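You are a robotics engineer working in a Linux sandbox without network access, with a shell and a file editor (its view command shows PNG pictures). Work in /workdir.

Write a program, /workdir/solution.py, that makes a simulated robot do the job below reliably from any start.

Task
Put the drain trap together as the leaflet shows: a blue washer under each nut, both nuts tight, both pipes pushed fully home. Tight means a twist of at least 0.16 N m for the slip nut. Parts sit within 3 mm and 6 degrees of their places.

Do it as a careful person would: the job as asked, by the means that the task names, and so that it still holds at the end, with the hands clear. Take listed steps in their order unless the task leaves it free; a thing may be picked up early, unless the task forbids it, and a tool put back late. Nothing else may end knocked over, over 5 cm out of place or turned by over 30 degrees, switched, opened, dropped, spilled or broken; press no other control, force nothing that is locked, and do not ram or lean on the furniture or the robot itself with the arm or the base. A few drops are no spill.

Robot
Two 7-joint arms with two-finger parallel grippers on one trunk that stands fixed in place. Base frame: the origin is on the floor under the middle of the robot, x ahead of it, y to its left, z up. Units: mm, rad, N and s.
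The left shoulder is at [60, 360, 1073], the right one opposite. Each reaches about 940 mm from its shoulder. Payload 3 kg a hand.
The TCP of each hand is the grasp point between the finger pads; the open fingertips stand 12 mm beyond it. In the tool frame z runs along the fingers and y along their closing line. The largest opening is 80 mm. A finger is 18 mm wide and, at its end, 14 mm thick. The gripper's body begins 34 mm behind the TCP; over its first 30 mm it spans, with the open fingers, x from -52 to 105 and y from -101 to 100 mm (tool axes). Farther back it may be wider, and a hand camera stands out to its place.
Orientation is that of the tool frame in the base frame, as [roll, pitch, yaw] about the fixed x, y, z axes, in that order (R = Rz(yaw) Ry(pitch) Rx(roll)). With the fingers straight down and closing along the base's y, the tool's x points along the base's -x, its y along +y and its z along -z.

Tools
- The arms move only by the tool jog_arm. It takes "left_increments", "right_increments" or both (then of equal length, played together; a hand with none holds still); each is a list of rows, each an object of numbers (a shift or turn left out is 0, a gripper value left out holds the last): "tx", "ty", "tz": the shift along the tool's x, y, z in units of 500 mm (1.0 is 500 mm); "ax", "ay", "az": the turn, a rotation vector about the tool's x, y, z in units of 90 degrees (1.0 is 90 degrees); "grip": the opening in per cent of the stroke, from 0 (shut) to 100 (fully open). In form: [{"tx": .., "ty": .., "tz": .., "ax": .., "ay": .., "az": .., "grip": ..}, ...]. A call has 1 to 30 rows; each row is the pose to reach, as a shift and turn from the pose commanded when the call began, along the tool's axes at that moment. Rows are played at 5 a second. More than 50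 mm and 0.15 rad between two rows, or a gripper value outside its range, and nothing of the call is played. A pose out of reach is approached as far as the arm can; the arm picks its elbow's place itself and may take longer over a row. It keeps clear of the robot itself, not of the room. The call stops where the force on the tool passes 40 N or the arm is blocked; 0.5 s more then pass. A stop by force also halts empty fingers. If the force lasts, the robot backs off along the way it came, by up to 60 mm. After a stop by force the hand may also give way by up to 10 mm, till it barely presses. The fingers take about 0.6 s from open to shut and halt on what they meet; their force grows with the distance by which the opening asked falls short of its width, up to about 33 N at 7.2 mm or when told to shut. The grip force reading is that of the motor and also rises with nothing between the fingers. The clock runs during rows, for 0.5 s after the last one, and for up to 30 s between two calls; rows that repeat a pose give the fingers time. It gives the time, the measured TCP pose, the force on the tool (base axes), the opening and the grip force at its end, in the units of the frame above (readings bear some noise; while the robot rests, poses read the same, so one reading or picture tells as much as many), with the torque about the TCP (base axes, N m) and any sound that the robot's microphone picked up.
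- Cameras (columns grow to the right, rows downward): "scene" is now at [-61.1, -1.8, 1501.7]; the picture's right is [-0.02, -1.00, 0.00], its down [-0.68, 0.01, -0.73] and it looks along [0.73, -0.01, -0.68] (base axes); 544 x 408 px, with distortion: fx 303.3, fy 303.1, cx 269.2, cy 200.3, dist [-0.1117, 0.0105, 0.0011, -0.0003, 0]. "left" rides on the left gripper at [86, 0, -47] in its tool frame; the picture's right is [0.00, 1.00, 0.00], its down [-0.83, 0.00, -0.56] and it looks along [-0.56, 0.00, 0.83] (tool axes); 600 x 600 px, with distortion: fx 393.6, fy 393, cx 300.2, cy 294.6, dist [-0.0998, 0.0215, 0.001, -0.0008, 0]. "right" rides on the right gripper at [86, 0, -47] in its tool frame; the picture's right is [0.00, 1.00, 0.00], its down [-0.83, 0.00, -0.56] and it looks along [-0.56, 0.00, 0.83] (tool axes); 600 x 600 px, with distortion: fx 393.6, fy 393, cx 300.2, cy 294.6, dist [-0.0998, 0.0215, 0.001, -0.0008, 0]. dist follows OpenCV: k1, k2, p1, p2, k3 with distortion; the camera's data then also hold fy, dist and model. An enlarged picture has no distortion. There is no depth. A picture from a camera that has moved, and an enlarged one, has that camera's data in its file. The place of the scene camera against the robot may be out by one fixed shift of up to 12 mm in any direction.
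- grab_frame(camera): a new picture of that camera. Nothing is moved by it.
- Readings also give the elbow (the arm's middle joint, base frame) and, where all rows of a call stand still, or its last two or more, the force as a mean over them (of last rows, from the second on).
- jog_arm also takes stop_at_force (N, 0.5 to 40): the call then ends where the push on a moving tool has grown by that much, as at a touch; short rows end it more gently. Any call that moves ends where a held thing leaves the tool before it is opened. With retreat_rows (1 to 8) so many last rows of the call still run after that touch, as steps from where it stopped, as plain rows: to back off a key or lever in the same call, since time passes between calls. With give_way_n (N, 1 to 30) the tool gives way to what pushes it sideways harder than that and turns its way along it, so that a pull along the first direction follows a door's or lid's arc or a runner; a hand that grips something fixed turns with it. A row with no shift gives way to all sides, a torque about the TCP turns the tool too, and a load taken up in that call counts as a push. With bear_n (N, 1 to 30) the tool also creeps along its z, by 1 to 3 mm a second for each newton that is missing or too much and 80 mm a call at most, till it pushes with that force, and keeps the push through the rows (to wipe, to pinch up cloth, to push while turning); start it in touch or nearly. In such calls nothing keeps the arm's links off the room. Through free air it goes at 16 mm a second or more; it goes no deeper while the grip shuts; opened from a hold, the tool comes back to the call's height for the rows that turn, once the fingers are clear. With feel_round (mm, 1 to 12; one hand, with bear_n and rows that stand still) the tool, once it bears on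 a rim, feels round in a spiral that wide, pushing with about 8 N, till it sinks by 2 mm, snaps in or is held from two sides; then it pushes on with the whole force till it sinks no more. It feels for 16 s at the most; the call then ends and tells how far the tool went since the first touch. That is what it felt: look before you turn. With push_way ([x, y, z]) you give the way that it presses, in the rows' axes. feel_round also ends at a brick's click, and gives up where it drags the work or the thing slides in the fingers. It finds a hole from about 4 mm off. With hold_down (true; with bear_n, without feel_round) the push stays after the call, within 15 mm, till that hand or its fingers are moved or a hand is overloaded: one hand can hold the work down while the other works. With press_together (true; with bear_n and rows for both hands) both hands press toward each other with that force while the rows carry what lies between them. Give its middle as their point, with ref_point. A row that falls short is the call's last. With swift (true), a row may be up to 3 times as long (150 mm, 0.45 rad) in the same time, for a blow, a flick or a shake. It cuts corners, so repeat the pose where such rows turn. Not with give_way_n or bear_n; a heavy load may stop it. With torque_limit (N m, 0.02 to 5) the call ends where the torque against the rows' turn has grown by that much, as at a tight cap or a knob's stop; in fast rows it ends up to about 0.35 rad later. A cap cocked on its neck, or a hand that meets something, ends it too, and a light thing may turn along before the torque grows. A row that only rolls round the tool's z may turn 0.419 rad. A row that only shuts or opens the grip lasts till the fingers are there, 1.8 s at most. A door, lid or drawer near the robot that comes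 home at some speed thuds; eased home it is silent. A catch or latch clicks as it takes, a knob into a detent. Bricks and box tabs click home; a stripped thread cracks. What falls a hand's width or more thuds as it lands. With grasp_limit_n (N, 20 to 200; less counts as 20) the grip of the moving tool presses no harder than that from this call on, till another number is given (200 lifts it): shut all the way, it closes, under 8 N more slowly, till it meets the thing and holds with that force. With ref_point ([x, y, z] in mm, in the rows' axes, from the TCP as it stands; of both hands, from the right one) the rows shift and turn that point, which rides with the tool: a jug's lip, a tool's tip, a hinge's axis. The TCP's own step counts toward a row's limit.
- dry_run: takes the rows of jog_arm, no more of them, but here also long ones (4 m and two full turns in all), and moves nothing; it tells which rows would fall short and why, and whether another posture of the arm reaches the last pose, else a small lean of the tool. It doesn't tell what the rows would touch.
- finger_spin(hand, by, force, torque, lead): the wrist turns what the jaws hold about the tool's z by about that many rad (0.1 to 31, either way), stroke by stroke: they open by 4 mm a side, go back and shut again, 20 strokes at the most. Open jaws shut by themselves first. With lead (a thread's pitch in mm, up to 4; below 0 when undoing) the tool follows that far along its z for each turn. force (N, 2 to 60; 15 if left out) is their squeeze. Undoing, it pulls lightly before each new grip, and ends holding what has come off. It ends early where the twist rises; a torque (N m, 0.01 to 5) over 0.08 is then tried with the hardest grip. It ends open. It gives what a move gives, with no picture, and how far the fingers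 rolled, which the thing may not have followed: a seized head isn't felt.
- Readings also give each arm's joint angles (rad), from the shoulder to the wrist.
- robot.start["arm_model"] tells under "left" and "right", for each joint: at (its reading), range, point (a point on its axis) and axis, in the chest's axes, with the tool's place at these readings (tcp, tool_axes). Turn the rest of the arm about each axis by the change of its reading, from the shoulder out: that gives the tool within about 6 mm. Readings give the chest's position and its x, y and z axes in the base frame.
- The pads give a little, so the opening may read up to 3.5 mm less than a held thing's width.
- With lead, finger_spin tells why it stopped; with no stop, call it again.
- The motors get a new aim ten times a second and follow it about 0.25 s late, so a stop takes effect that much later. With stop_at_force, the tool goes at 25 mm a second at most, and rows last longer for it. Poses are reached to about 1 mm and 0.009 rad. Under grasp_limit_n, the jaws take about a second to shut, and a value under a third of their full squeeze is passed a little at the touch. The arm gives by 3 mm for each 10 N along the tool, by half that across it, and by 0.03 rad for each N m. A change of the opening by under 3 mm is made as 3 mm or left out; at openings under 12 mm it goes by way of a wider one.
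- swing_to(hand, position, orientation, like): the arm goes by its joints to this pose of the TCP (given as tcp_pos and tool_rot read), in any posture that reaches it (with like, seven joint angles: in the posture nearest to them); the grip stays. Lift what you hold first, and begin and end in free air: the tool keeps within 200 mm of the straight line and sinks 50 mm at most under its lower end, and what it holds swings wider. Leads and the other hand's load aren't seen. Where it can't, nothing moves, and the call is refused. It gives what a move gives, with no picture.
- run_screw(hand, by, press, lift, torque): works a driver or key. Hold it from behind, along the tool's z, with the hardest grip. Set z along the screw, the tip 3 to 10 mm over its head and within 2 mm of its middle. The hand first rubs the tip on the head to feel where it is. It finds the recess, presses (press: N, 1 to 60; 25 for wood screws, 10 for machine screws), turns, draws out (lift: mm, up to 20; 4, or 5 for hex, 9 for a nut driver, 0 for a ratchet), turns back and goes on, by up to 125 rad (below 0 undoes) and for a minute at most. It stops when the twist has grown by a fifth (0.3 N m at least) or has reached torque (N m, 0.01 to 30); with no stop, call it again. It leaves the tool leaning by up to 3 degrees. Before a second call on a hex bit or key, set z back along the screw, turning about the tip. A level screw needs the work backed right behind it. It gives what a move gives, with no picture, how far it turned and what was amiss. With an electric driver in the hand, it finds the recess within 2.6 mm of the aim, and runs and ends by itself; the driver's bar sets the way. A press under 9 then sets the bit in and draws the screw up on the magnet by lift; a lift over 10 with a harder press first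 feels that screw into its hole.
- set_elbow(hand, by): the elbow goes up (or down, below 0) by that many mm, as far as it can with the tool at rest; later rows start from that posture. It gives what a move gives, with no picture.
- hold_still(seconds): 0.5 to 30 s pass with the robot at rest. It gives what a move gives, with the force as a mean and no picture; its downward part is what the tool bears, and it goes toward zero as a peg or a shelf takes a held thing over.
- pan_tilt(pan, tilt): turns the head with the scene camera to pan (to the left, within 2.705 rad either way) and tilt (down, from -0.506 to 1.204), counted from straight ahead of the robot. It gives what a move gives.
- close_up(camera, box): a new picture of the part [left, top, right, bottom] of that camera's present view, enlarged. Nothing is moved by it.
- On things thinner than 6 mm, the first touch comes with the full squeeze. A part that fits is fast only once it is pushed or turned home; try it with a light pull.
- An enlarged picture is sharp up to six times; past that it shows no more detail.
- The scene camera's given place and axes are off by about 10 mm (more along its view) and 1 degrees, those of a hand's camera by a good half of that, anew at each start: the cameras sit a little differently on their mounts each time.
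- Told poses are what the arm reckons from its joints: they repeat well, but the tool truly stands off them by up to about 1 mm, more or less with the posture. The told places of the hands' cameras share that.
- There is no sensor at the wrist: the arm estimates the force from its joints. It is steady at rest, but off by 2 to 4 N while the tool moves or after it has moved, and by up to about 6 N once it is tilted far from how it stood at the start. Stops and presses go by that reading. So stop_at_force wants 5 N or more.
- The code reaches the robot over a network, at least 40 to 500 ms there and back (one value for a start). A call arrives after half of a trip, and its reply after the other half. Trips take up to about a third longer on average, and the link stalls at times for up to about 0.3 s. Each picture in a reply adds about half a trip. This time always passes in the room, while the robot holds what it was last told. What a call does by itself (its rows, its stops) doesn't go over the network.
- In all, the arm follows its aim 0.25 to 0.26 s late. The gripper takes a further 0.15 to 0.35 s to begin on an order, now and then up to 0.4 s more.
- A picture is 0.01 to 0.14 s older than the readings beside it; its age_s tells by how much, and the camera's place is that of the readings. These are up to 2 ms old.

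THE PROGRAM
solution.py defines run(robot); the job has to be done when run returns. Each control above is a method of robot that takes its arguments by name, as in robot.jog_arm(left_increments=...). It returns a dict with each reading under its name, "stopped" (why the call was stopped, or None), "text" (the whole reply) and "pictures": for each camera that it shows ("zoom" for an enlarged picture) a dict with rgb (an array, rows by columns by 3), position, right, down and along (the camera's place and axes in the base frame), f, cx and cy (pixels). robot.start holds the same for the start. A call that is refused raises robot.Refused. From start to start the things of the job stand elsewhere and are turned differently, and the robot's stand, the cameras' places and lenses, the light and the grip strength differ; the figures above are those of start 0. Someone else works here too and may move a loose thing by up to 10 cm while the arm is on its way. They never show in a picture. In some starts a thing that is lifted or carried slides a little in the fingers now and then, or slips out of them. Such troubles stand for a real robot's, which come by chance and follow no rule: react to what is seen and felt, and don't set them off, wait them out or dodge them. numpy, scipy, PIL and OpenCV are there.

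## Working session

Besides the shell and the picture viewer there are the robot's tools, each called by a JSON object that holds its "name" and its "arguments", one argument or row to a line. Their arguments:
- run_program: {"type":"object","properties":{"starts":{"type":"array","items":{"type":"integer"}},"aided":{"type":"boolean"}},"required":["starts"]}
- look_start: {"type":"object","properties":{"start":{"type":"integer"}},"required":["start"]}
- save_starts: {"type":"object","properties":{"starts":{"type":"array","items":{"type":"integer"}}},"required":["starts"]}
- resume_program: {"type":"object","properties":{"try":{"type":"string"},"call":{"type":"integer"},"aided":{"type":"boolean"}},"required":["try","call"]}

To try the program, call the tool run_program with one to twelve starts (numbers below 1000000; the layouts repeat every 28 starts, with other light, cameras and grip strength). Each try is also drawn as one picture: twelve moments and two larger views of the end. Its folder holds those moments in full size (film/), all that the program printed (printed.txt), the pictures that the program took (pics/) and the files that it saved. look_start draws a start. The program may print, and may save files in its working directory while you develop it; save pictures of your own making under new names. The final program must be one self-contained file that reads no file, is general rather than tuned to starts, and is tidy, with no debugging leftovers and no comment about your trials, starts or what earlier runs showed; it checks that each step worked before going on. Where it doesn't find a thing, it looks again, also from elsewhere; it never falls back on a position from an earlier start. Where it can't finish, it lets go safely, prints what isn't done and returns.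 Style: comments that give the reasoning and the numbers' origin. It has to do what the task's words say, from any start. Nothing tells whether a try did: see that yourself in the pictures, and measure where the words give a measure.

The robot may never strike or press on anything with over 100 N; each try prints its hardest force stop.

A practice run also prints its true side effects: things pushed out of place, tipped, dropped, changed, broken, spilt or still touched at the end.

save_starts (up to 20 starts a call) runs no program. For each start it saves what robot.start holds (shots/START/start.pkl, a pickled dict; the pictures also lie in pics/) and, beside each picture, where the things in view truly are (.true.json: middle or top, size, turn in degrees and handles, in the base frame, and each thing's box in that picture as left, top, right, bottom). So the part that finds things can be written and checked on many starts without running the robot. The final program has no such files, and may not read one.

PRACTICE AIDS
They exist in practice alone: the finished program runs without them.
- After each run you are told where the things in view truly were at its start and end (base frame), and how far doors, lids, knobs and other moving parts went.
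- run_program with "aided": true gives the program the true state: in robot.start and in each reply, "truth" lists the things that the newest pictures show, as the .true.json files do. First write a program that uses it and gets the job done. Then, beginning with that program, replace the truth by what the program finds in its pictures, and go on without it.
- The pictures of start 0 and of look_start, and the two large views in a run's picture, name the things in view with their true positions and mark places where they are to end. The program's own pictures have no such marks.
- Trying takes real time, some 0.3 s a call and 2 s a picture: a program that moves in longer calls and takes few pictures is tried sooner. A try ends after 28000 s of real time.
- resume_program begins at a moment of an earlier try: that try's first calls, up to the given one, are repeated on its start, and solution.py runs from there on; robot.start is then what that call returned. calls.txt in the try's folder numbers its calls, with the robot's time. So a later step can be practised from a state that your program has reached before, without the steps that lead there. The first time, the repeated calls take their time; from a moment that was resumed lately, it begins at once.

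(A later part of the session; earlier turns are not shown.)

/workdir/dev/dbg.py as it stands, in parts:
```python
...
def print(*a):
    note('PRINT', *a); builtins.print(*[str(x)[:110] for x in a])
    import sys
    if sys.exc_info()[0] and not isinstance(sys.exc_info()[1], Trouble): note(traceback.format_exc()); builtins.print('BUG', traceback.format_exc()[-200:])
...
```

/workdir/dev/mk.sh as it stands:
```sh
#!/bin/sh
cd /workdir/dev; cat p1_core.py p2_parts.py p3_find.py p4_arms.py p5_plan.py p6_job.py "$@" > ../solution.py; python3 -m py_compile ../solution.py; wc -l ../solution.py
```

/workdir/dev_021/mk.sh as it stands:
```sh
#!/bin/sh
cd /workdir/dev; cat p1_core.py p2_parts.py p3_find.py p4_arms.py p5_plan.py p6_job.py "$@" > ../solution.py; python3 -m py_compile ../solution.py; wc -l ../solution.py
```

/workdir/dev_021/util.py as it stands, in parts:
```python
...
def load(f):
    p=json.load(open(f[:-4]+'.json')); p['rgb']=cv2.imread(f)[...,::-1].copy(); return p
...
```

```bash
cd /workdir/dev; sed -n 331,640p p6_job.py
```

```text
                self.rise(arm)

    def lower(self, which):
        """Bring the load over its mouth, line the two up in the same pictures, and lower it until it stops."""
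        load, kind, arm, scene = self.load, self.load.kind, self.load.arm, self.scene

        def tool(height):
            return shifted(scene.seat(kind, which), height * Z) @ spin @ load.hold

        def height(points):
            return (carry(arm.tool, points)[..., 2] - scene.seat(kind, which)[2, 3]).min()

        for _, spin in goals(scene, arm, kind, which, load.hold, 4):
            if self.can_reach(arm, arm.drawn_in(tool(ENTRY[kind] + 40)), tool(0)):
                break
        else:
            raise Trouble(f"the {kind.name} can't be fitted the way it is held")
        self.travel(arm, arm.drawn_in(tool(ENTRY[kind] + 40)))
        doubts = 0
        for then in (20, 4):
            view, base = self.look_at_load(), scene.base(kind, which)
            if view.shows(view.project(carry(base[-1].frame, base[-1].kind.skin[-12:]))).mean() > 0.5:
                seen = self.measure([view], base, 5, 2) if kind is RED_WASHER else self.look_at_mouth(view, which)
                doubts += not seen
            if doubts == 2:
                if base[-1].kind is BLUE_WASHER:
                    self.unfit(which)
                raise Trouble(f"the {which} mouth does not look as it should")
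            arm.move(arm.drawn_in(tool(ENTRY[kind] + then)), step=10)
        start = ENTRY[kind] + 2
        for nudge in [0 * X] + list(1.2 * spokes(5)[[0, 2, 4, 1, 3]]):
            self.look_at_load()
            arm.move(shifted(tool(start), nudge), step=5)
            arm.feel(shifted(tool(-18), nudge), PUSH if kind in PIPES.values() else TOUCH, 2)
            left = height(inverse(load.hold)[:3, 3])
            if kind in (BLUE_WASHER, RED_WASHER):  # the fingertips stop on the rim, and it drops the rest of the way
                left = min(left, height(finger_points(arm.opening)) - ENTRY[kind])
            if left < 2.4 + (NUT_SEATS - NUT_RESTS) * (kind is NUT):
                return
            # A nut is barely lifted, in case it has caught its thread after all.
            start = min(start, left + 2) if kind is NUT else ENTRY[kind] + 5
            arm.move(shifted(arm.aim, Z * (start - height(inverse(load.hold)[:3, 3]))), step=8)
        raise Trouble(f"the {kind.name} does not go down at the {which} mouth")

    def slide_home(self, washer, which):
        """A washer that hangs on the rim offers little to grip, but a push at its high side slides it in."""
        scene, kind = self.scene, washer.kind
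        downhill = unit(washer.frame[:3, 2] * [1, 1, 0])

        def tool(hold, past=None):
            """Round the washer, or so many mm past its seat, with the fingertips 3 mm over the rim."""
            seat = scene.seat(kind, which)
            past = downhill @ (washer.middle - seat[:3, 3]) if past is None else past
            return shifted(seat @ hold, past * downhill + 4.5 * Z)

        ways = [(cost + costs(scene, arm, [tool(spin @ hold)], kind.width + 2 * PLAY, [washer])[0], arm, spin @ hold)
                for arm in self.arms for hold, cost in holds(kind) for spin in spun(pose())
                if abs(tool(spin @ hold)[:3, 1] @ downhill) > 0.99]
        for cost, arm, hold in sorted(ways, key=first_item):
            if cost < np.inf and self.can_reach(arm, over(tool(hold)), tool(hold)):
                break
        else:
            return
        self.travel(arm, over(tool(hold)), kind.width + PLAY)
        for height in (25, 12):
            view = arm.look()
            if not self.measure([view], [washer], 4, 4):
                raise Trouble(f"the {kind.name} is no longer where it was seen")
            self.look_at_mouth(view, which)
            arm.move(over(tool(hold), height), step=10)
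        arm.feel(tool(hold), TOUCH)
        arm.feel(tool(hold, PLAY / 2 + 0.5), TOUCH, 1)  # it has half a millimetre of play in its recess
        arm.move(tool(hold, 0), step=2)
        self.rise(arm)
        view = arm.look()
        for frame in (scene.seat(kind, which), washer.frame):
            washer.frame = frame
            if self.measure([view], [washer], 3, 6) > 0.8:  # the two poses share much of their outline
                return
        raise Trouble(f"the {kind.name} did not slide home at the {which} mouth")

    # Parts behind the bend, where no hand can get at them

    def when_due(self, ring):
        """The scene around a ring when its turn comes: the red washer's comes when both pipes are in."""
        scene = copy.copy(self.scene)
        scene.loose = [part for part in scene.loose if part is not ring]
        if ring.kind is RED_WASHER:
            scene.loose, scene.stacks = [], {which: scene.stacks[which] + [Part(kind, scene.seat(kind, which))]
                                             for which, kind in PIPES.items()}
        elif self.load:  # a borrowed pipe goes back to its place
            scene.loose.append(Part(self.load.kind, self.load.home))
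        return scene

    def reachable(self, ring, which, spare, shift=0):
        """Whether a hand will get at a ring, so shifted, with some mm to spare."""
        self.scene.level(ring)
        scene, there = self.when_due(ring), Part(ring.kind, shifted(ring.frame, shift))
        plan, under = any_grasps if ring.fallen else grasps, scene.under(there)
        return any(scene.room(grasp.arm, [grasp.tool, over(grasp.tool)], grasp.opening, under).min() > spare
                   for grasp in plan(scene, self.arms, [there], which))

    def plan_rake(self, ring, which):
        """The shortest clear pull after which the ring can be grasped, and the tool's pose for it."""
        load, skin = self.load, carry(ring.frame, ring.kind.skin)
        shifts = grid([0, -25, -60], load.arm.side * np.arange(0, 250, 30), [0]) @ self.scene.bench[:3, :3].T
        for shift in sorted(shifts, key=np.linalg.norm)[1:]:
            pull = shift + 15 * unit(shift)  # the ring trails the pipe
            if (self.scene.distance(skin + np.linspace(0.1, 1, 15)[:, None, None] * pull, [ring]).min() > 3
                    and self.reachable(ring, which, AMPLE, shift)):
                tool = rake_pose(self.scene, load.arm, load.kind, load.hold, ring, pull)
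                if tool is not None and load.arm.can_follow(over(tool, 25), tool, shifted(tool, pull)):
                    return tool, pull
        return None, None

    def rake(self, ring, which):
        """Draw a ring into reach with the pipe that is in the hand."""
        load, arm = self.load, self.load.arm
        for _ in range(3):
            tool, shift = (None, None) if self.reachable(ring, which, AMPLE - 2) else self.plan_rake(ring, which)
            if tool is None:
                return
            pipe = shifted(tool @ inverse(load.hold), -ring.middle)
            self.travel(arm, shifted(tool, 25 * Z))
            self.measure([self.look_at_load()], [ring], 6, 0)
            tool = shifted(pipe, ring.middle) @ load.hold
            arm.move(shifted(tool, 10 * Z), step=8)
            arm.feel(shifted(tool, -Z), TOUCH, 2)
            start = arm.aim
            arm.feel(shifted(start, shift), PUSH, 5)
            along = np.linspace(0, 1.1, 80)[:, None] * (arm.aim - start)[:3, 3]
            arm.move(shifted(arm.aim, 30 * Z), step=10)
            view = self.look_at_load()
            shifts = (along[:, None] + span(9, 1.5)[:, None] * np.cross(Z, unit(shift))).reshape(-1, 3)
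            before, ring.frame = ring.frame, search(view, ring.kind.edges, [ring.frame], shifts, 3.0)
            if not self.measure([view], [ring], 3, 0):
                ring.frame = before

    # The steps

    def fit(self, kind, which):
        """Bring a part of this kind to its seat. One that already lies at that mouth is dealt with first."""
        scene = self.scene
        parts = [part for part in scene.loose if part.kind is kind]
        if not parts:
            raise Trouble(f"no {kind.name} was found")
        parts = [part for part in parts if scene.base(kind, which)[-1].distance(part.middle) < 25] or parts
        if kind is BLUE_WASHER and scene.stacks[which][0] in scene.under(parts[0]):
            for _ in range(3):
                if not self.seated(parts[0], which) and angle(parts[0].frame[:3, 2], Z) < 25:
                    self.slide_home(parts[0], which)
        part = next((part for part in parts if self.seated(part, which)), None)
        if part is None:
            if kind not in PIPES.values() and not any(self.reachable(part, which, 0) for part in parts):
                self.fetch(parts[0], which)
            self.take(parts, which)
            for ring in list(scene.loose):
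                if kind in PIPES.values() and ring.kind is RED_WASHER:
                    self.rake(ring, "high")
            part = self.insert(which)
        if kind in (BLUE_WASHER, NUT):
            part.frame = shifted(scene.seat(kind, which), Z * (NUT_SEATS - NUT_RESTS) * (kind is NUT))
        scene.loose.remove(part)
        scene.stacks[which].append(part)

    def unfit(self, which):
        """Count the last part at a mouth as loose again."""
        self.scene.loose.append(self.scene.stacks[which].pop())
        self.todo.insert(0, ("fit", self.scene.loose[-1].kind, which))

    def insert(self, which):
        """Set the load on its mouth, let go, and see that it sits."""
        part, kind, arm = self.load.part, self.load.kind, self.load.arm
        self.lower(which)
        self.release()
        if not (self.look_at_elbow(arm, part) if kind is ELBOW else self.measure([arm.look()], [part], 3, 4)):
            raise Trouble(f"the {kind.name} did not stay at the {which} mouth")
        if not self.seated(part, which):
            raise Askew(f"the {kind.name} does not sit right at the {which} mouth")
        return part

    def fetch(self, ring, which):
        """Borrow the pipe on the ring's side of the bend to rake it out."""
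        scene = self.scene
        side = "high" if carry(inverse(scene.bench), ring.middle)[1] > MOUTH_SPACING / 4 else "low"
        fitted = scene.stacks[side][-1].kind is PIPES[side]
        if fitted:  # it has to come out again for that
            self.unfit(side)
        pipes = [part for part in scene.loose if part.kind is PIPES[side]]
        if pipes:
            self.take(pipes, side)
            self.rake(ring, which)
            if fitted:
                self.insert(side)
                raise Askew(f"the {ring.kind.name} had to be fetched with the {PIPES[side].name}")
            self.put_back()

    def tighten(self, kind, which):
        """Screw the nut down stroke by stroke, until two fresh grips in a row stall at the twist."""
        scene, nut, travel = self.scene, self.scene.stacks[which][-1], NUT_SEATS - NUT_RESTS

        def tool(spin, height):
            return scene.seat(kind, which) @ pose(height * Z, about(Z, first - spin)) @ hold

        def arc(start, end, pace):
            return [tool(*at) for at in np.linspace(start, end, int(abs(end[0] - start[0]) / pace) + 2)[1:]]

        for _, arm, hold, first, most in strokes(scene, self.arms, which)[:25]:
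            if self.can_reach(arm, over(tool(0, travel)), *arc((0, travel), (most, 0), 20)):
                break
        else:
            raise Trouble(f"no hand can turn the nut at the {which} mouth")
        height = (nut.frame - scene.seat(kind, which))[2, 3]
        self.travel(arm, over(tool(0, height)), kind.width + PLAY)
        for then in (20, 12):
            if not self.look_at_mouth(arm.look(), which):
                self.unfit(which)
                raise Trouble(f"the nut is not seen on the {which} mouth")
            arm.move(over(tool(0, height), then), step=10)
        arm.feel(tool(0, height), TOUCH, 5)
        fall, spin, stalls = travel / (360 * NUT_TURNS), 0, 0
        left = height / fall
        while stalls < 2 and left > -540:
            # The twist rises within the thread's last 15 degrees; from there on it goes slowly, not to overshoot.
            sweep, pace = (min(most, left - 20), 7.5) if left > 35 else (min(most, 50), 2)
            back = arc((spin, height), (0, height - 0.5), 20)  # that half millimetre presses it onto the thread
            arm.play(arm.rows([arm.aim] + back, kind.width + PLAY) + arm.rows(back[-1:]) + arm.rows(back[-1:], 0),
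                     swift=True)
            if abs(arm.opening - kind.width) > 4:
                raise Trouble(f"the fingers did not close on the nut at the {which} mouth")
            turn = arc((0, height - 0.5), (sweep, max(left - sweep, 0) * fall - 0.5), pace)
            stopped = arm.play(arm.rows(turn), torque_limit=TWIST)
            spin = gap(arm.tool, back[-1])[1]
            stalls = stalls + 1 if stopped and spin < 15 else 0  # the bend's play and the pads' give make up 8
            left -= spin
            height = max(left, 0) * fall
            nut.frame = shifted(scene.seat(kind, which), height * Z)
        arm.grip(kind.width + PLAY)
        self.rise(arm)
        self.measure([arm.look()], [nut], 2, 3)
        height = (nut.frame - scene.seat(kind, which))[2, 3]
        nut.frame = shifted(scene.seat(kind, which), Z * np.clip(height, 0, travel) * (height > 2.5))
        if stalls < 2 or height > 2.5:
            raise Trouble(f"the nut at the {which} mouth is not down and tight")

    def align(self, kind, which):
        """See that the outlet points straight away from the bend, and turn the elbow if it doesn't."""
        scene, elbow = self.scene, self.scene.stacks[which][-1]
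        opening = kind.width + 3 * PLAY
        ways = [(cost + costs(scene, arm, [elbow.frame @ hold], opening, [elbow])[0], arm, hold)
                for arm in self.arms for hold, cost in holds(kind)]
        cost, arm, hold = min(ways, key=first_item)
        if cost == np.inf:
            raise Trouble("no hand can turn the elbow")
        self.travel(arm, over(elbow.frame @ hold), opening)
        for _ in range(4):
            if not self.look_at_elbow(arm, elbow):
                raise Trouble("the elbow is not seen in its mouth")
            swing = self.swing(elbow)
            if abs(swing) < 1.2:  # the outlet's end is then within 2 mm of its place
                return
            arm.move(over(elbow.frame @ hold, 30), step=10)
            arm.feel(elbow.frame @ hold, TOUCH, 5)
            arm.grip(kind.width - 4)
            elbow.frame = turned(elbow.frame, about(Z, -swing), scene.seat(kind, which)[:3, 3])
            arm.move(elbow.frame @ hold, step=3)
            arm.grip(opening)
            self.rise(arm)
        raise Trouble("the elbow does not stay in line")

    def attempt(self):
        """Do the next step. After a trouble the hands let go and all loose parts are looked for anew."""
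        lost = False
        while self.failures[self.todo[0]] < ATTEMPTS:
            action, kind, which = step = self.todo[0]
            try:
                if lost:
                    self.let_go()
                    self.survey()
                getattr(self, action)(kind, which)
                return self.todo.remove(step)
            except Exception as trouble:  # also a call that is refused, or a fit that breaks down
                print(trouble)
                self.failures[step] += 1
                lost = not isinstance(trouble, Askew)
        raise Trouble(f"{ATTEMPTS} attempts failed")

    def run(self):
        try:
            self.survey(self.first_look())
            while self.todo:
                self.attempt()
        except Exception as trouble:
            print(f"Giving up: {trouble}")
        try:
            if self.scene:
                self.let_go()
                for arm in self.arms:
                    self.park(arm)
        except (Trouble, self.robot.Refused) as trouble:
            print(f"The hands may not be clear: {trouble}")
        for action, kind, which in self.todo:
            print(f"Not done: {action} the {kind.name} at the {which} mouth")
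        if not self.todo:
            print("The trap is together.")


def run(robot):
    Job(robot).run()
```

```bash
cd /workdir; ls; ls tries 2>/dev/null | tail -20; cat dev/pics.py; cat dev/trail.py; cat dev/tsim.py
```

```text
__pycache__
dev
dev_021
mont.py
pics
runs
shots
solution.py
start0
tab.py
tab.txt
tab2.py
import sys,glob,cv2,numpy as np
cols,size=int(sys.argv[1]),int(sys.argv[2]); ims=[]
for a in sys.argv[3:]:
    if '_' in a: run=a; continue
    im=cv2.resize(cv2.imread(glob.glob(f'../runs/{run}/pics/{int(a):03d}_*.png')[0])[::-1,::-1],(size,size),interpolation=cv2.INTER_AREA)
    cv2.putText(im,run[9:]+':'+a,(4,14),0,.5,(0,255,255),1); ims.append(im)
while len(ims)%cols: ims.append(0*ims[0])
cv2.imwrite('../pics/m.png',np.vstack([np.hstack(ims[i:i+cols]) for i in range(0,len(ims),cols)]))
import sys,glob,json,os
for run in sys.argv[1:]:
    out=[]
    for f in sorted(glob.glob(f'../runs/{run}/pics/*.json'))[3:]:
        p=json.load(open(f))['position']; b=os.path.basename(f); out.append('%d%s(%d,%d,%d)'%(int(b[:3]),b[4],*[round(x/10) for x in p]))
    print(run,' '.join(out))
# kinematic rehearsal of the planner: no pictures, no physics
exec(open('tplan.py').read().split("if __name__")[0]); exec(open('p6_job.py').read())
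import builtins
LOG=[]
def _play(self,rows,**k):
    v=np.array([rows[-1][key] for key in ROW_KEYS]); J=self.job
    for r in rows:
        u=np.array([r[key] for key in ROW_KEYS]); t=self.aim@pose(500*u[:3],rotation(np.pi/2*u[3:]))
        h=min(J.scene.distance(carry(t,HAND)).min(),J.scene.over_floor(carry(t,HAND)).min())
        if h<1: LOG.append('HIT %.0f %s'%(h,t[:3,3])); break
        if self.slack(t)<-1: LOG.append('FAR %s'%t[:3,3]); break
    self.aim=self.aim@pose(500*v[:3],rotation(np.pi/2*v[3:]))
    self.readings[self.hand+'_tcp_pos']=self.aim[:3,3]; self.readings[self.hand+'_tool_rot']=Rotation.from_matrix(self.aim[:3,:3]).as_euler('xyz')
    if 'grip' in rows[-1]: self.readings[self.hand+'_opening']=rows[-1]['grip']*.8
Arm.tuck_in=lambda s:None; Arm.play=_play; Arm.can_follow=lambda *a:True
class V:
    def project(s,p): return p
    def shows(s,p): return np.ones(len(p))
Arm.look=lambda s:V()
def _feel(self,tool,force,step=3):
    import traceback
    who=traceback.extract_stack()[-2].name; L=self.job.load
    if who=='lower': tool=shifted(tool,Z*(18+7*(L.kind is NUT)+1.5*(L.kind is BLUE_WASHER)))
    if who=='rake' and force==PUSH:
        d=(tool-self.aim)[:3,3]; LOG.append('rake %s'%d.round()); self.job.ring.frame=shifted(self.job.ring.frame,d-3*unit(d))
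    self.move(tool); return who=='lower'
Arm.feel=_feel
Load.held=True
def _lal(self):
    L=self.load; L.part.frame=L.arm.tool@inverse(L.hold); L.arm.readings[L.arm.hand+'_opening']=L.kind.width-1; return V()
Job.look_at_load=_lal; Job.held_the_right_way=lambda s:bool(_lal(s)); Job.measure=Job.look_at_mouth=Job.look_at_elbow=lambda *a:True; Job.survey=lambda *a:None
def search(view,model,frames,*a): return frames[len(frames)//2]
_rake=Job.rake
def _rk(self,ring,which): self.ring=ring; return _rake(self,ring,which)
Job.rake=_rk
def _tight(self,kind,which):
    if not strokes(self.scene,self.arms,which): raise Trouble('no strokes')
    self.scene.stacks[which][-1].frame=self.scene.seat(kind,which)
Job.tighten=_tight
_L=Load.__init__
def _li(self,part,arm,home): _L(self,part,arm,home); LOG.append(f'{part.kind.name[0]}{arm.hand[0]}y{arm.yaw(arm.tool):.0f}t{angle(arm.tool[:3,2],-Z):.0f}/{angle(self.hold[:3,2],-Z):.0f}')
Load.__init__=_li
def rehearse(s,change=None):
    sc,arms=true_scene(s); t0=time.time(); J=Job(arms[0].robot); J.scene=sc; LOG.clear(); J.robot.Refused=KeyError
    for a in J.arms: a.job=J
    try:
        while J.todo:
            if change: change(J)
            a,k,w=st=J.todo[0]
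            try: getattr(J,a)(k,w); J.todo.remove(st)
            except Askew as e:
                LOG.append('ASKEW'); J.failures[st]+=1
                if J.failures[st]>2: raise
    except Trouble as e: LOG.append('FAIL '+str(e) if str(e) else '')
    print(s,' '.join(LOG),'%.0fs'%(time.time()-t0),flush=True)
if __name__=='__main__':
    for s in map(int,sys.argv[1:]): rehearse(s)
```

```bash
cd /workdir/dev; python3 trail.py 032_start103; ls ../runs/032_start103 ../runs/032_start103/film; sed -n 70,100p ../runs/032_start103/calls.txt | cut -c1-220
```

```text
032_start103 3l(54,25,119) 4r(54,-25,119) 8l(65,40,119) 9r(65,-40,119) 12l(73,48,115) 14r(73,-26,115) 19l(58,25,87) 22l(58,25,84) 26l(58,25,87) 30l(72,13,97) 33l(72,13,95) 35l(72,13,93) 41l(72,13,98) 45l(59,5,88) 47l(59,5,85) 52l(59,5,88) 55l(71,19,101) 58l(71,19,99) 60l(71,19,97) 66l(71,19,102) 70l(59,32,87) 72l(59,32,83) 77l(59,32,86) 81l(74,14,98) 83l(74,14,96) 85l(74,14,94) 91l(74,14,98) 95l(71,10,99) 97l(71,10,96) 134l(71,10,98) 137l(63,-6,86) 139l(63,-6,83) 144l(63,-7,86) 147l(70,18,100) 149l(70,18,98) 161l(54,34,119) 163r(54,-11,119) 165l(73,48,114) 167r(74,-26,114) 172l(80,25,102) 174l(80,25,99) 180l(79,25,102) 184l(81,24,102) 186l(81,24,99) 192l(81,24,102) 196l(64,-6,86) 198l(64,-6,83) 202l(64,-6,86) 205l(71,19,100) 207l(71,19,98) 209l(71,19,96) 215l(71,19,100) 218l(74,9,102) 220l(74,9,99) 251l(73,10,101) 254l(72,40,89) 256l(72,40,86) 260l(72,40,89) 263l(70,19,106) 265l(70,19,104) 268l(70,19,102) 273l(70,19,103) 277r(80,-20,92) 279r(80,-21,90) 284r(81,-21,93) 287r(79,-9,105) 289r(79,-8,103) 291r(79,-8,102) 296r(78,-8,102) 301l(56,15,87) 303l(56,15,84) 307l(56,15,87) 310l(71,19,109) 312l(71,19,107) 314l(71,19,105) 319l(71,19,109) 323r(78,-9,101)
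../runs/032_start103:
calls.txt
film
film.png
pics
printed.txt
solution.py

../runs/032_start103/film:
00_0s.png
01_58s.png
02_75s.png
03_101s.png
04_134s.png
05_164s.png
06_209s.png
07_248s.png
08_337s.png
09_426s.png
10_501s.png
11_604s.png
70 129.5 s jog_arm
71 129.5 s grab_frame
72 131.5 s jog_arm
73 134.1 s jog_arm
74 135.2 s jog_arm
75 136.8 s jog_arm
76 136.8 s grab_frame
77 138.8 s dry_run
78 141.7 s jog_arm
79 141.7 s grab_frame
80 143.5 s jog_arm
81 143.5 s grab_frame
82 144.7 s jog_arm
83 146.0 s jog_arm
84 148.3 s jog_arm
85 152.3 s jog_arm
86 156.2 s jog_arm
87 160.1 s jog_arm
88 164.2 s jog_arm
89 170.7 s jog_arm
90 174.3 s jog_arm
91 179.9 s jog_arm
92 184.2 s jog_arm
93 188.3 s jog_arm
94 192.4 s jog_arm
95 196.8 s jog_arm
96 200.7 s jog_arm
97 205.0 s jog_arm
98 208.9 s jog_arm
99 213.3 s jog_arm
100 217.2 s jog_arm
```

View /workdir/start0/pics/000_scene.png

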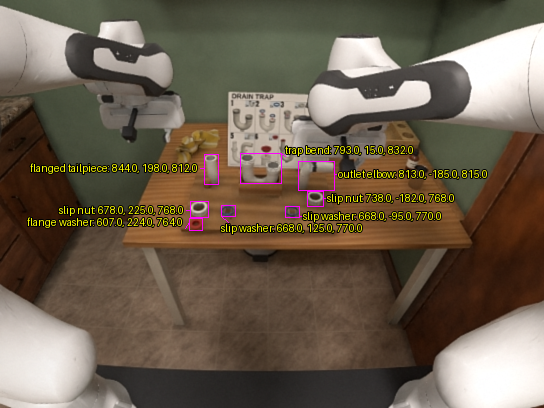

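```bash
cd /workdir/dev; python3 pics.py 2 600 032_start103 83 85 91 95; for n in 083 085 091 095; do python3 -c "
import json,glob
d=json.load(open(glob.glob('../runs/032_start103/pics/${n}_*.json')[0])); print({k:d[k] for k in ('position','right','down','along')})"; done; cat ../runs/032_start103/printed.txt
```

```text
{'position': [736.8, 137.7, 958.6], 'right': [0.7662, 0.6427, -0.0025], 'down': [0.5034, -0.5977, 0.6241], 'along': [0.3997, -0.4793, -0.7813]}
{'position': [735.6, 138.3, 942.3], 'right': [0.7661, 0.6428, -0.0024], 'down': [0.5034, -0.5977, 0.624], 'along': [0.3997, -0.4792, -0.7814]}
{'position': [735.8, 138.7, 978.3], 'right': [0.766, 0.6429, -0.0013], 'down': [0.5034, -0.5986, 0.6231], 'along': [0.3998, -0.4779, -0.7822]}
{'position': [712.4, 99.4, 991.3], 'right': [0.3426, 0.9394, -0.0008], 'down': [0.7752, -0.2822, 0.5652], 'along': [0.5308, -0.1942, -0.825]}
the high mouth does not look as it should
The trap is together.
```

View /workdir/pics/m.png

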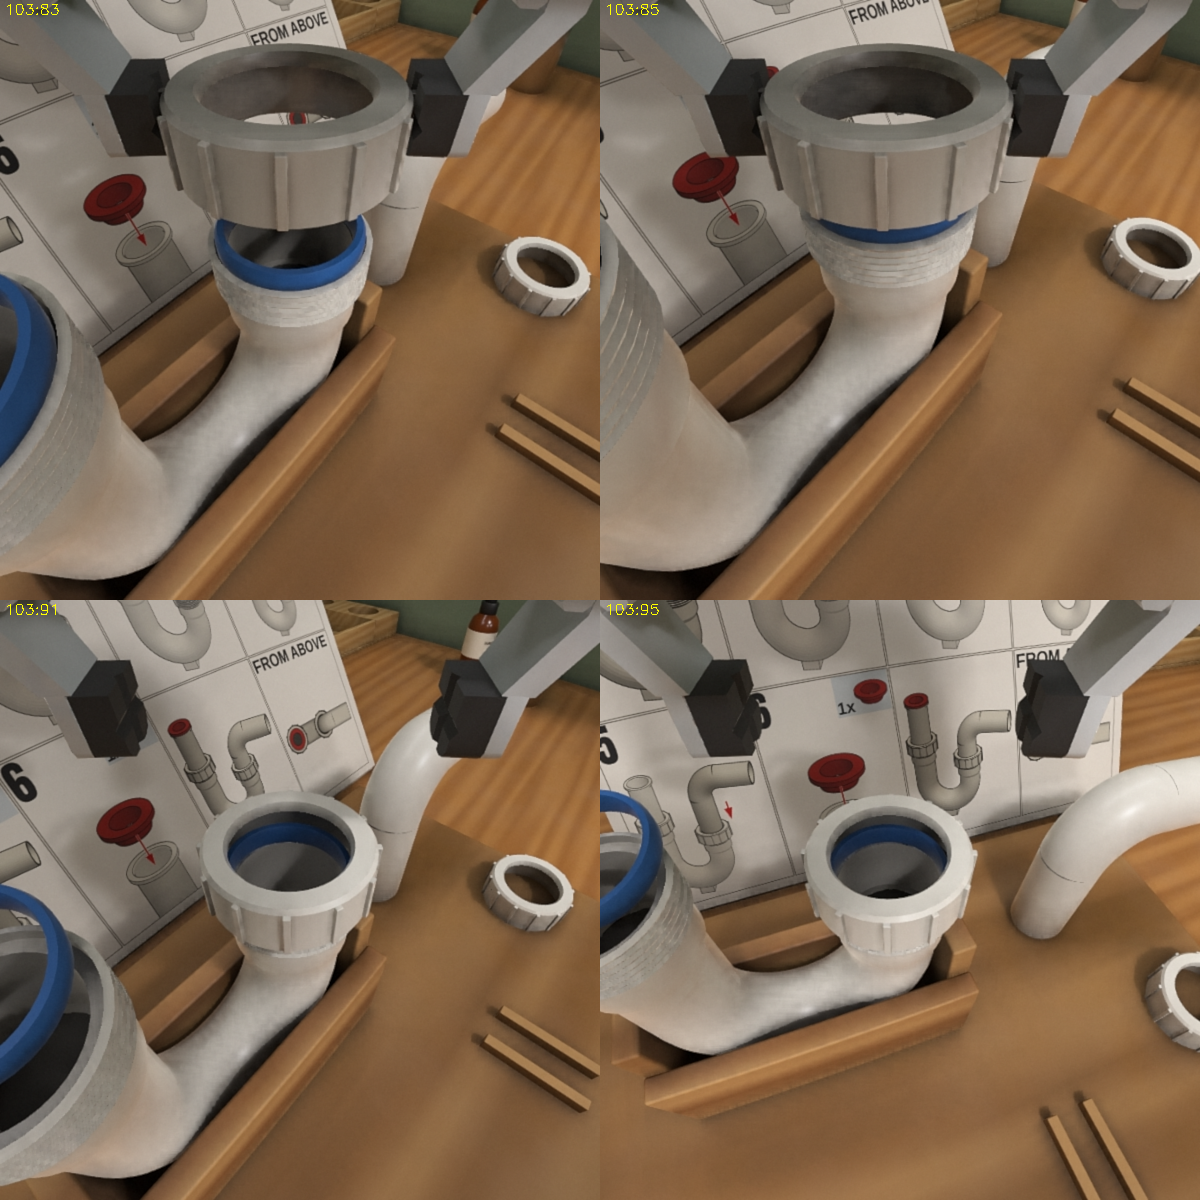

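```bash
cd /workdir/dev; grep -n grab_frame ../runs/032_start103/calls.txt | sed -n 24,28p; sed -n 66,78p ../runs/032_start103/calls.txt; cat dbg.py | head -60
cat > ../solution.py <<'E'
def run(robot):
    r = robot.start
    print({k: r[k] for k in r if k.startswith('left_') or k in ('time','stopped')})
    print(r.get('text'))
    r = robot.grab_frame(camera='scene')
    for t in r['truth']: print(t)
E
```

```text
67:67 125.1 s grab_frame
69:69 127.3 s grab_frame
71:71 129.5 s grab_frame
76:76 136.8 s grab_frame
79:79 141.7 s grab_frame
66 125.1 s jog_arm
67 125.1 s grab_frame
68 127.2 s jog_arm
69 127.3 s grab_frame
70 129.5 s jog_arm
71 129.5 s grab_frame
72 131.5 s jog_arm
73 134.1 s jog_arm
74 135.2 s jog_arm
75 136.8 s jog_arm
76 136.8 s grab_frame
77 138.8 s dry_run
78 141.7 s jog_arm


# ======================= development only =======================
import pickle, time, traceback, builtins
np.set_printoptions(precision=2, suppress=True, linewidth=220)
_D = dict(n=0, views=[], fits=[], t0=time.time(), truth={})
def note(*a):
    with open('log.txt', 'a') as f: builtins.print(*a, file=f)
def print(*a):
    note('PRINT', *a); builtins.print(*[str(x)[:110] for x in a])
    import sys
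    if sys.exc_info()[0] and not isinstance(sys.exc_info()[1], Trouble): note(traceback.format_exc()); builtins.print('BUG', traceback.format_exc()[-200:])
_call = Arm.call
def _logged(self, control, **k):
    try: r = _call(self, control, **k)
    except Exception as e:
        note('REFUSED', control, e); raise
    _D['n'] += 1; h = self.hand; L = self.readings
    if control != 'grab_frame':
        extra = [l[:200] for l in r['text'].split('\n') if not l.startswith(('time', 'left_', 'right_', 'chest', 'head', 'left joints', 'right joints', 'stopped'))]
        who = '/'.join(f.name for f in traceback.extract_stack()[-6:-1] if f.name not in ('play', 'run', '<module>', 'go', '_run'))
        note(' ', _D['n'], L['time'], who, h[0], {a: b for a, b in k.items() if 'incr' not in a} or '', L[h + '_tcp_pos'], 'y%.1f t%.1f' % (self.yaw(self.tool), angle(self.tool[:3, 2], -Z)), 'F', L[h + '_wrist_force'], 'T', L[h + '_wrist_torque'], 'E', L[h + '_elbow'], 'o', L[h + '_opening'], L[h + '_gripper_force'], ('STOP ' + r['stopped'][:120]) if r.get('stopped') else '', extra or '')
    for t in [t for t in r.get('truth') or [] if 'tilt' in t]:
        key = (t['name'], tuple(t['centre']), t['tilt'], t['yaw'] if 'elbow' in t['name'] else 0)
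        if key not in _D['truth']:
            _D['truth'][key] = 1; note('      TRUE', t['name'], t['centre'], 'yaw', t['yaw'], 'tilt', t['tilt'], t['foot_top_z'])
    return r
Arm.call = _logged
_can = Arm.can_follow
def _can_follow(self, *c):
    ok = _can(self, *c)
    if not ok: note('   cannot follow', self.hand, c[-1][:3, 3], 'y%.0f t%.0f' % (self.yaw(c[-1]), angle(c[-1][:3, 2], -Z)), 'slack %.0f' % self.slack(c[-1]), _D.get('dry', '')[:300])
    return ok
Arm.can_follow = _can_follow
_view = Arm.view
def _kept(self, picture, tool, opening):
    v = _view(self, picture, tool, opening); v.id = len(_D['views'])
    p = {k: x for k, x in picture.items() if k != 'rgb'}; p['jpg'] = cv2.imencode('.jpg', picture['rgb'][..., ::-1], [1, 97, cv2.IMWRITE_JPEG_SAMPLING_FACTOR, cv2.IMWRITE_JPEG_SAMPLING_FACTOR_444])[1]
    _D['views'].append((self.hand, p, tool, opening, self.mount, _D['n'])); return v
Arm.view = _kept
_fit = fit
def fit(views, model, frame, loose, *a, **k):
    out = _fit(views, model, frame, loose, *a, **k)
    names = [f.name for f in traceback.extract_stack()]
    if hasattr(views[0], 'id') and not any(n.startswith('find_') and n != 'find_in_hand' for n in names) and not ('find_in_hand' in names and _D['fits'][-1][0] == views[-1].id and _D['fits'][-1][3] >= out[1]):
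        v = views[-1]; e = model(carry(inverse(out[0]), v.eye)); i = len(_D['fits'])
        _D['fits'].append((v.id, out[0], e.astype('f4'), out[1], _D.get('what')))
        note('    fit', i, 'view', v.id, _D.get('what'), out[0][:3, 3], 'd', out[0][:3, 3] - _D['before'][:3, 3], 'axis', np.degrees(out[0][:2, 2]), 'yaw %.1f' % np.degrees(np.arctan2(out[0][1, 0], out[0][0, 0])), 'share %.2f' % out[1])
    return out
_outline = outline
def outline(parts, others):
    _D['what'] = '+'.join(p.kind.name.replace(' ', '_') for p in parts); _D['before'] = parts[0].frame; return _outline(parts, others)
_find_parts, _find_bench, _find_mount = find_parts, find_bench, find_mount
def find_parts(views, *a):
    t = time.time(); out = _find_parts(views, *a); note('find_parts', [v.id for v in views], '%.0fs' % (time.time() - t))
    for k, f in out: note('    ', k.name, carry(f, k.middle), f[:3, 2])
    return out
def find_bench(views):
    out = _find_bench(views); note('bench', [v.id for v in views], None if out is None else (out[:3, 3], np.degrees(rotation_vector(out)))); return out
def find_mount(p, told, o):
```

```bash
cd /workdir/dev; cat > ../solution.py <<'E'
def run(robot):
    r = robot.start
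    print({k: r[k] for k in r if k in ('left_tcp_pos','left_wrist_force','left_opening','time','stopped')})
    r = robot.close_up(camera='scene', box=[130, 80, 330, 230])
    r = robot.grab_frame(camera='scene')
    for t in r['truth']:
        if 'washer' in t['name'] or 'bend' in t['name']: print(t['name'], t['centre'], t.get('tilt'))
E
```

```text
(no output)
```

{"name": "resume_program", "arguments": {
  "try": "032_start103",
  "call": 73,
  "aided": true
}}

```text
start 103: the program ran to its end; ended at 134 s after 2 calls; force stops 0; side effects: slip nut inlet is still touched; picture: runs/034_start103/film.png
truly, at the start (base frame, mm): slip washer middle [668.0, 225.0, 770.0], turned -90.0 degrees; slip washer middle [668.0, 5.0, 770.0], turned -90.0 degrees; flanged tailpiece middle [819.0, 406.0, 794.0], turned 122.0 degrees; outlet elbow middle [813.0, -85.0, 815.0], turned -90.0 degrees; flange washer middle [640.0, 118.0, 764.0], turned -94.0 degrees; slip nut middle [678.0, 325.0, 768.0], turned -90.0 degrees; slip nut middle [719.0, -105.0, 768.0], turned -63.0 degrees; trap bend middle [793.0, 115.0, 832.0], turned -90.0 degrees; trap board middle [743.0, 115.0, 789.0], turned -90.0 degrees
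truly, at the end (base frame, mm): slip washer middle [793.0, 69.0, 877.0], turned -116.0 degrees; slip washer middle [793.0, 160.0, 907.0], turned -81.0 degrees; flanged tailpiece middle [819.0, 406.0, 794.0], turned 122.0 degrees; outlet elbow middle [813.0, -85.0, 815.0], turned -90.0 degrees; flange washer middle [640.0, 118.0, 764.0], turned -94.0 degrees; slip nut middle [793.0, 69.0, 881.0], turned -141.0 degrees; slip nut middle [719.0, -105.0, 768.0], turned -63.0 degrees; trap bend middle [793.0, 115.0, 832.0], turned -90.0 degrees; trap board middle [743.0, 115.0, 789.0], turned -90.0 degrees; drain trap leaflet middle [1007.0, 7.0, 873.0], turned -90.0 degrees
{'stopped': "stopped in row 10 (left hand): the force on the tool changed by as much as was asked; the commanded pose now lies on the row's line, as far along as the tool got", 'time': 134.1, 'left_tcp_pos': [793.2, 69.8, 887.8], 'left_wrist_force': [-0.7, 0.3, 0.5], 'left_opening': 58.6}
slip washer [793.0, 69.0, 877.0] 0
slip washer [793.0, 160.0, 907.0] 0
flange washer [640.0, 118.0, 764.0] 0
trap bend [793.0, 115.0, 832.0] 0
```

```bash
cd /workdir/dev; cat > ../solution.py <<'E'
def show(robot, r):
    print({k: r[k] for k in r if k in ('left_tcp_pos','left_wrist_force','left_opening','time')})
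    r = robot.grab_frame(camera='scene')
    print([(t['centre'], t.get('tilt')) for t in r['truth'] if 'slip washer' in t['name'] or 'bend' in t['name']])
def run(robot):
    show(robot, robot.start)
    show(robot, robot.jog_arm(left_increments=[dict(grip=95)]))
    robot.close_up(camera='scene', box=[130, 80, 330, 230])
    for _ in range(5):
        show(robot, robot.jog_arm(left_increments=[dict(tz=-10*.996/500, tx=-10*.087/500)]))
E
```

```text
(no output)
```

{"name": "resume_program", "arguments": {
  "try": "032_start103",
  "call": 73,
  "aided": true
}}

```text
start 103: the program ran to its end; ended at 139 s after 14 calls; force stops 0; side effects: none; picture: runs/035_start103/film.png
truly, at the start (base frame, mm): slip washer middle [668.0, 225.0, 770.0], turned -90.0 degrees; slip washer middle [668.0, 5.0, 770.0], turned -90.0 degrees; flanged tailpiece middle [819.0, 406.0, 794.0], turned 122.0 degrees; outlet elbow middle [813.0, -85.0, 815.0], turned -90.0 degrees; flange washer middle [640.0, 118.0, 764.0], turned -94.0 degrees; slip nut middle [678.0, 325.0, 768.0], turned -90.0 degrees; slip nut middle [719.0, -105.0, 768.0], turned -63.0 degrees; trap bend middle [793.0, 115.0, 832.0], turned -90.0 degrees; trap board middle [743.0, 115.0, 789.0], turned -90.0 degrees
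truly, at the end (base frame, mm): slip washer middle [793.0, 70.0, 877.0], turned -116.0 degrees; slip washer middle [793.0, 160.0, 907.0], turned -81.0 degrees; outlet elbow middle [813.0, -85.0, 815.0], turned -90.0 degrees; flange washer middle [640.0, 118.0, 764.0], turned -94.0 degrees; slip nut middle [793.0, 70.0, 882.0], turned -141.0 degrees; slip nut middle [719.0, -105.0, 768.0], turned -63.0 degrees; trap bend middle [793.0, 115.0, 832.0], turned -90.0 degrees; trap board middle [743.0, 115.0, 789.0], turned -90.0 degrees; drain trap leaflet middle [1007.0, 7.0, 873.0], turned -90.0 degrees
{'time': 134.1, 'left_tcp_pos': [793.2, 69.8, 887.8], 'left_wrist_force': [-0.7, 0.3, 0.5], 'left_opening': 58.6}
[([793.0, 69.0, 877.0], 0), ([793.0, 160.0, 907.0], 0), ([793.0, 115.0, 832.0], 0)]
{'time': 135.1, 'left_tcp_pos': [793.1, 71.0, 888.1], 'left_wrist_force': [-0.3, 0.6, 0.1], 'left_opening': 75.7}
[([793.0, 70.0, 877.0], 0), ([793.0, 160.0, 907.0], 0), ([793.0, 115.0, 832.0], 0)]
{'time': 136.0, 'left_tcp_pos': [793.0, 70.8, 897.4], 'left_wrist_force': [0.0, -0.8, -1.4], 'left_opening': 75.7}
[([793.0, 70.0, 877.0], 0), ([793.0, 160.0, 907.0], 0), ([793.0, 115.0, 832.0], 0)]
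{'time': 136.9, 'left_tcp_pos': [792.7, 70.6, 907.0], 'left_wrist_force': [-0.4, -1.6, 0.2], 'left_opening': 75.7}
[([793.0, 70.0, 877.0], 0), ([793.0, 160.0, 907.0], 0), ([793.0, 115.0, 832.0], 0)]
{'time': 137.7, 'left_tcp_pos': [793.1, 69.9, 917.7], 'left_wrist_force': [0.0, -0.2, -0.6], 'left_opening': 75.7}
[([793.0, 70.0, 877.0], 0), ([793.0, 160.0, 907.0], 0), ([793.0, 115.0, 832.0], 0)]
{'time': 138.6, 'left_tcp_pos': [793.1, 70.6, 927.6], 'left_wrist_force': [-0.6, -0.8, 0.2], 'left_opening': 75.7}
[([793.0, 70.0, 877.0], 0), ([793.0, 160.0, 907.0], 0), ([793.0, 115.0, 832.0], 0)]
{'time': 139.4, 'left_tcp_pos': [793.4, 70.1, 937.4], 'left_wrist_force': [-0.5, 0.4, 0.5], 'left_opening': 75.7}
[([793.0, 70.0, 877.0], 0), ([793.0, 160.0, 907.0], 0), ([793.0, 115.0, 832.0], 0)]
```

{"name": "resume_program", "arguments": {
  "try": "032_start103",
  "call": 75,
  "aided": true
}}

```text
start 103: the program ran to its end; ended at 142 s after 14 calls; force stops 0; side effects: none; picture: runs/036_start103/film.png
truly, at the start (base frame, mm): slip washer middle [668.0, 225.0, 770.0], turned -90.0 degrees; slip washer middle [668.0, 5.0, 770.0], turned -90.0 degrees; flanged tailpiece middle [819.0, 406.0, 794.0], turned 122.0 degrees; outlet elbow middle [813.0, -85.0, 815.0], turned -90.0 degrees; flange washer middle [640.0, 118.0, 764.0], turned -94.0 degrees; slip nut middle [678.0, 325.0, 768.0], turned -90.0 degrees; slip nut middle [719.0, -105.0, 768.0], turned -63.0 degrees; trap bend middle [793.0, 115.0, 832.0], turned -90.0 degrees; trap board middle [743.0, 115.0, 789.0], turned -90.0 degrees
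truly, at the end (base frame, mm): slip washer middle [794.0, 71.0, 877.0], turned -115.0 degrees; slip washer middle [804.0, 160.0, 910.0], turned -83.0 degrees; outlet elbow middle [813.0, -85.0, 815.0], turned -90.0 degrees; flange washer middle [640.0, 118.0, 764.0], turned -94.0 degrees; slip nut middle [793.0, 70.0, 882.0], turned -140.0 degrees; slip nut middle [719.0, -105.0, 768.0], turned -63.0 degrees; trap bend middle [793.0, 115.0, 832.0], turned -90.0 degrees; trap board middle [743.0, 115.0, 789.0], turned -90.0 degrees; drain trap leaflet middle [1007.0, 7.0, 873.0], turned -90.0 degrees
{'time': 136.8, 'left_tcp_pos': [792.9, 70.8, 937.2], 'left_wrist_force': [-0.1, 0.0, 0.6], 'left_opening': 75.7}
[([794.0, 71.0, 877.0], 0), ([804.0, 160.0, 910.0], 9), ([793.0, 115.0, 832.0], 0)]
{'time': 137.7, 'left_tcp_pos': [792.9, 70.8, 937.1], 'left_wrist_force': [-0.1, 0.0, 0.5], 'left_opening': 75.7}
[([794.0, 71.0, 877.0], 0), ([804.0, 160.0, 910.0], 9), ([793.0, 115.0, 832.0], 0)]
{'time': 138.6, 'left_tcp_pos': [792.6, 71.1, 947.4], 'left_wrist_force': [-0.8, -0.3, 0.2], 'left_opening': 75.7}
[([794.0, 71.0, 877.0], 0), ([804.0, 160.0, 910.0], 9), ([793.0, 115.0, 832.0], 0)]
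{'time': 139.4, 'left_tcp_pos': [792.9, 70.4, 958.2], 'left_wrist_force': [-0.3, 0.5, 0.3], 'left_opening': 75.7}
[([794.0, 71.0, 877.0], 0), ([804.0, 160.0, 910.0], 9), ([793.0, 115.0, 832.0], 0)]
{'time': 140.3, 'left_tcp_pos': [792.8, 70.7, 967.8], 'left_wrist_force': [-0.6, 0.3, -0.1], 'left_opening': 75.7}
[([794.0, 71.0, 877.0], 0), ([804.0, 160.0, 910.0], 9), ([793.0, 115.0, 832.0], 0)]
{'time': 141.1, 'left_tcp_pos': [792.7, 69.8, 977.4], 'left_wrist_force': [-0.8, -0.3, -0.5], 'left_opening': 75.7}
[([794.0, 71.0, 877.0], 0), ([804.0, 160.0, 910.0], 9), ([793.0, 115.0, 832.0], 0)]
{'time': 141.9, 'left_tcp_pos': [793.1, 69.9, 987.3], 'left_wrist_force': [-0.9, 0.2, 1.4], 'left_opening': 75.7}
[([794.0, 71.0, 877.0], 0), ([804.0, 160.0, 910.0], 9), ([793.0, 115.0, 832.0], 0)]
```

```bash
cd /workdir/dev; cat > ../solution.py <<'E'
def show(robot, r):
    print({k: r[k] for k in r if k in ('left_tcp_pos','left_wrist_force','left_opening','time','left_tool_rot','left_joint angles','left_elbow')})
    r = robot.grab_frame(camera='scene')
    print([(t['centre'], t.get('tilt')) for t in r['truth'] if 'slip washer' in t['name'] or 'bend' in t['name']])
def run(robot):
    show(robot, robot.start)
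    show(robot, robot.jog_arm(left_increments=[dict(tz=-s*.996/500, tx=-s*.087/500) for s in (12.5,25,37.5,50,50)]))
E
```

```text
(no output)
```

{"name": "resume_program", "arguments": {
  "try": "032_start103",
  "call": 74,
  "aided": true
}}

```text
start 103: the program ran to its end; ended at 137 s after 3 calls; force stops 0; side effects: none; picture: runs/037_start103/film.png
truly, at the start (base frame, mm): slip washer middle [668.0, 225.0, 770.0], turned -90.0 degrees; slip washer middle [668.0, 5.0, 770.0], turned -90.0 degrees; flanged tailpiece middle [819.0, 406.0, 794.0], turned 122.0 degrees; outlet elbow middle [813.0, -85.0, 815.0], turned -90.0 degrees; flange washer middle [640.0, 118.0, 764.0], turned -94.0 degrees; slip nut middle [678.0, 325.0, 768.0], turned -90.0 degrees; slip nut middle [719.0, -105.0, 768.0], turned -63.0 degrees; trap bend middle [793.0, 115.0, 832.0], turned -90.0 degrees; trap board middle [743.0, 115.0, 789.0], turned -90.0 degrees
truly, at the end (base frame, mm): slip washer middle [794.0, 71.0, 877.0], turned -115.0 degrees; slip washer middle [804.0, 160.0, 910.0], turned -83.0 degrees; outlet elbow middle [813.0, -85.0, 815.0], turned -90.0 degrees; flange washer middle [640.0, 118.0, 764.0], turned -94.0 degrees; slip nut middle [793.0, 70.0, 882.0], turned -140.0 degrees; slip nut middle [719.0, -105.0, 768.0], turned -63.0 degrees; trap bend middle [793.0, 115.0, 832.0], turned -90.0 degrees; trap board middle [743.0, 115.0, 789.0], turned -90.0 degrees; drain trap leaflet middle [1007.0, 7.0, 873.0], turned -90.0 degrees
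{'time': 135.2, 'left_tcp_pos': [793.1, 70.8, 887.8], 'left_tool_rot': [-3.14, 0.075, 2.269], 'left_wrist_force': [-0.2, 0.5, -0.4], 'left_opening': 75.7, 'left_joint angles': [0.278, 0.967, 0.15, 1.072, -0.098, 1.045, -0.466], 'left_elbow': [350.8, 264.0, 1184.9]}
[([794.0, 71.0, 877.0], 0), ([804.0, 160.0, 910.0], 9), ([793.0, 115.0, 832.0], 0)]
{'time': 136.9, 'left_tcp_pos': [793.4, 69.6, 937.2], 'left_tool_rot': [-3.14, 0.075, 2.269], 'left_wrist_force': [-0.1, -0.2, 0.4], 'left_opening': 75.7, 'left_joint angles': [0.279, 0.915, 0.155, 1.037, -0.094, 1.133, -0.466], 'left_elbow': [344.8, 264.8, 1201.0]}
[([794.0, 71.0, 877.0], 0), ([804.0, 160.0, 910.0], 9), ([793.0, 115.0, 832.0], 0)]
```

```bash
cd /workdir/dev; ./mk.sh; python3 trail.py 032_start106 | tr ' ' '\n' | sed -n 45,75p | tr '\n' ' '; cat ../runs/032_start106/printed.txt; ls ../runs/032_start106/pics | sed -n 100,140p | tr '\n' ' '; cat ../runs/032_start106/pics/234_*.json; cat tslide.py; cat tf11.py
```

```text
1951 ../solution.py
187r(78,-13,97) 220r(77,-13,99) 224l(68,12,91) 226l(68,12,88) 230l(68,12,91) 234l(71,1,106) 236l(69,2,107) 238l(69,2,106) 251l(54,14,119) 253r(54,-31,118) 255r(74,-46,114) 257l(73,28,115) 262l(68,12,91) 264l(68,12,88) 268l(68,12,91) 272l(71,1,106) 274l(71,1,104) 276l(71,1,102) 281l(71,1,103) 286r(81,-41,92) 288r(81,-41,89) 292r(81,-41,92) 295r(80,-29,105) 297r(79,-29,103) 300r(79,-29,101) 305r(79,-29,102) 309r(62,-13,90) 311r(62,-13,87) 315r(62,-12,90) 318r(71,-8,107) 320r(71,-9,106) the slip nut is no longer where it was seen
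the left hand fell short of its aim
The trap is together.
226_left.png 230_left.json 230_left.png 234_left.json 234_left.png 236_left.json 236_left.png 238_left.json 238_left.png 251_left.json 251_left.png 253_right.json 253_right.png 255_right.json 255_right.png 257_left.json 257_left.png 262_left.json 262_left.png 264_left.json 264_left.png 268_left.json 268_left.png 272_left.json 272_left.png 274_left.json 274_left.png 276_left.json 276_left.png 281_left.json 281_left.png 286_right.json 286_right.png 288_right.json 288_right.png 292_right.json 292_right.png 295_right.json 295_right.png 297_right.json 297_right.png {"position": [707.7, 7.2, 1057.9], "right": [0.4898, 0.8719, -0.0017], "down": [0.5066, -0.283, 0.8143], "along": [0.7095, -0.3997, -0.5804], "f": 393.6, "cx": 300.2, "cy": 294.6, "fy": 393.0, "dist": [-0.0998, 0.0215, 0.001, -0.0008, 0], "model": "radial", "age_s": 0.03}exec(open('tsim.py').read().split("if __name__=='__main__':\n    for s")[0])
for s in (0,3,4,22):
  for w in('low','high'):
    out=[]
    for h in range(0,180,30):
        sc,arms=true_scene(s); J=Job(arms[0].robot); J.scene=sc; LOG.clear(); J.robot.Refused=KeyError
        for a in J.arms: a.job=J
        P=[p for p in sc.loose if p.kind is BLUE_WASHER][0]; seat=sc.seat(BLUE_WASHER,w); d=about(Z,h)@X
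        P.frame=shifted(turned(seat,about(np.cross(Z,d),12),seat[:3,3]),-5*d+1.5*Z)
        J.slide_home(P,w); a=min(J.arms,key=lambda a:np.linalg.norm(a.aim[:3,3]-seat[:3,3]))
        out.append('%s y%.0f t%.0f%s'%(a.hand[0],a.yaw(a.aim),angle(a.aim[:3,2],-Z),LOG or '') if np.linalg.norm(a.aim[:3,3]-seat[:3,3])<100 else 'NONE')
    print(s,w,out)
exec(open('tf4.py').read().split("if __name__=='__main__':\n  for a")[0])
_c=confirm
def confirm(views,model,frame,pivot):
    o=_c(views,model,frame,pivot)
    if o[0]:
        import traceback
        print('   ',[f.name for f in traceback.extract_stack() if f.name in('lodged',)],'%.2f joint %.2f'%(o[0],fit(views,model,o[1],[.1]*6,(2,1.5))[1]),carry(o[1],pivot).round(),o[1][:3,2])
    return o
for a in sys.argv[1:]:
    run,i,n=a.split(':'); V,sc,ids=getrun(run); sc,wanted=state(run,V[int(i)][5]); t=time.time()
    print(a,show(find_parts([mkview(V,k) for k in range(int(i),int(i)+int(n))],sc,wanted)),'%.0fs'%(time.time()-t))
```

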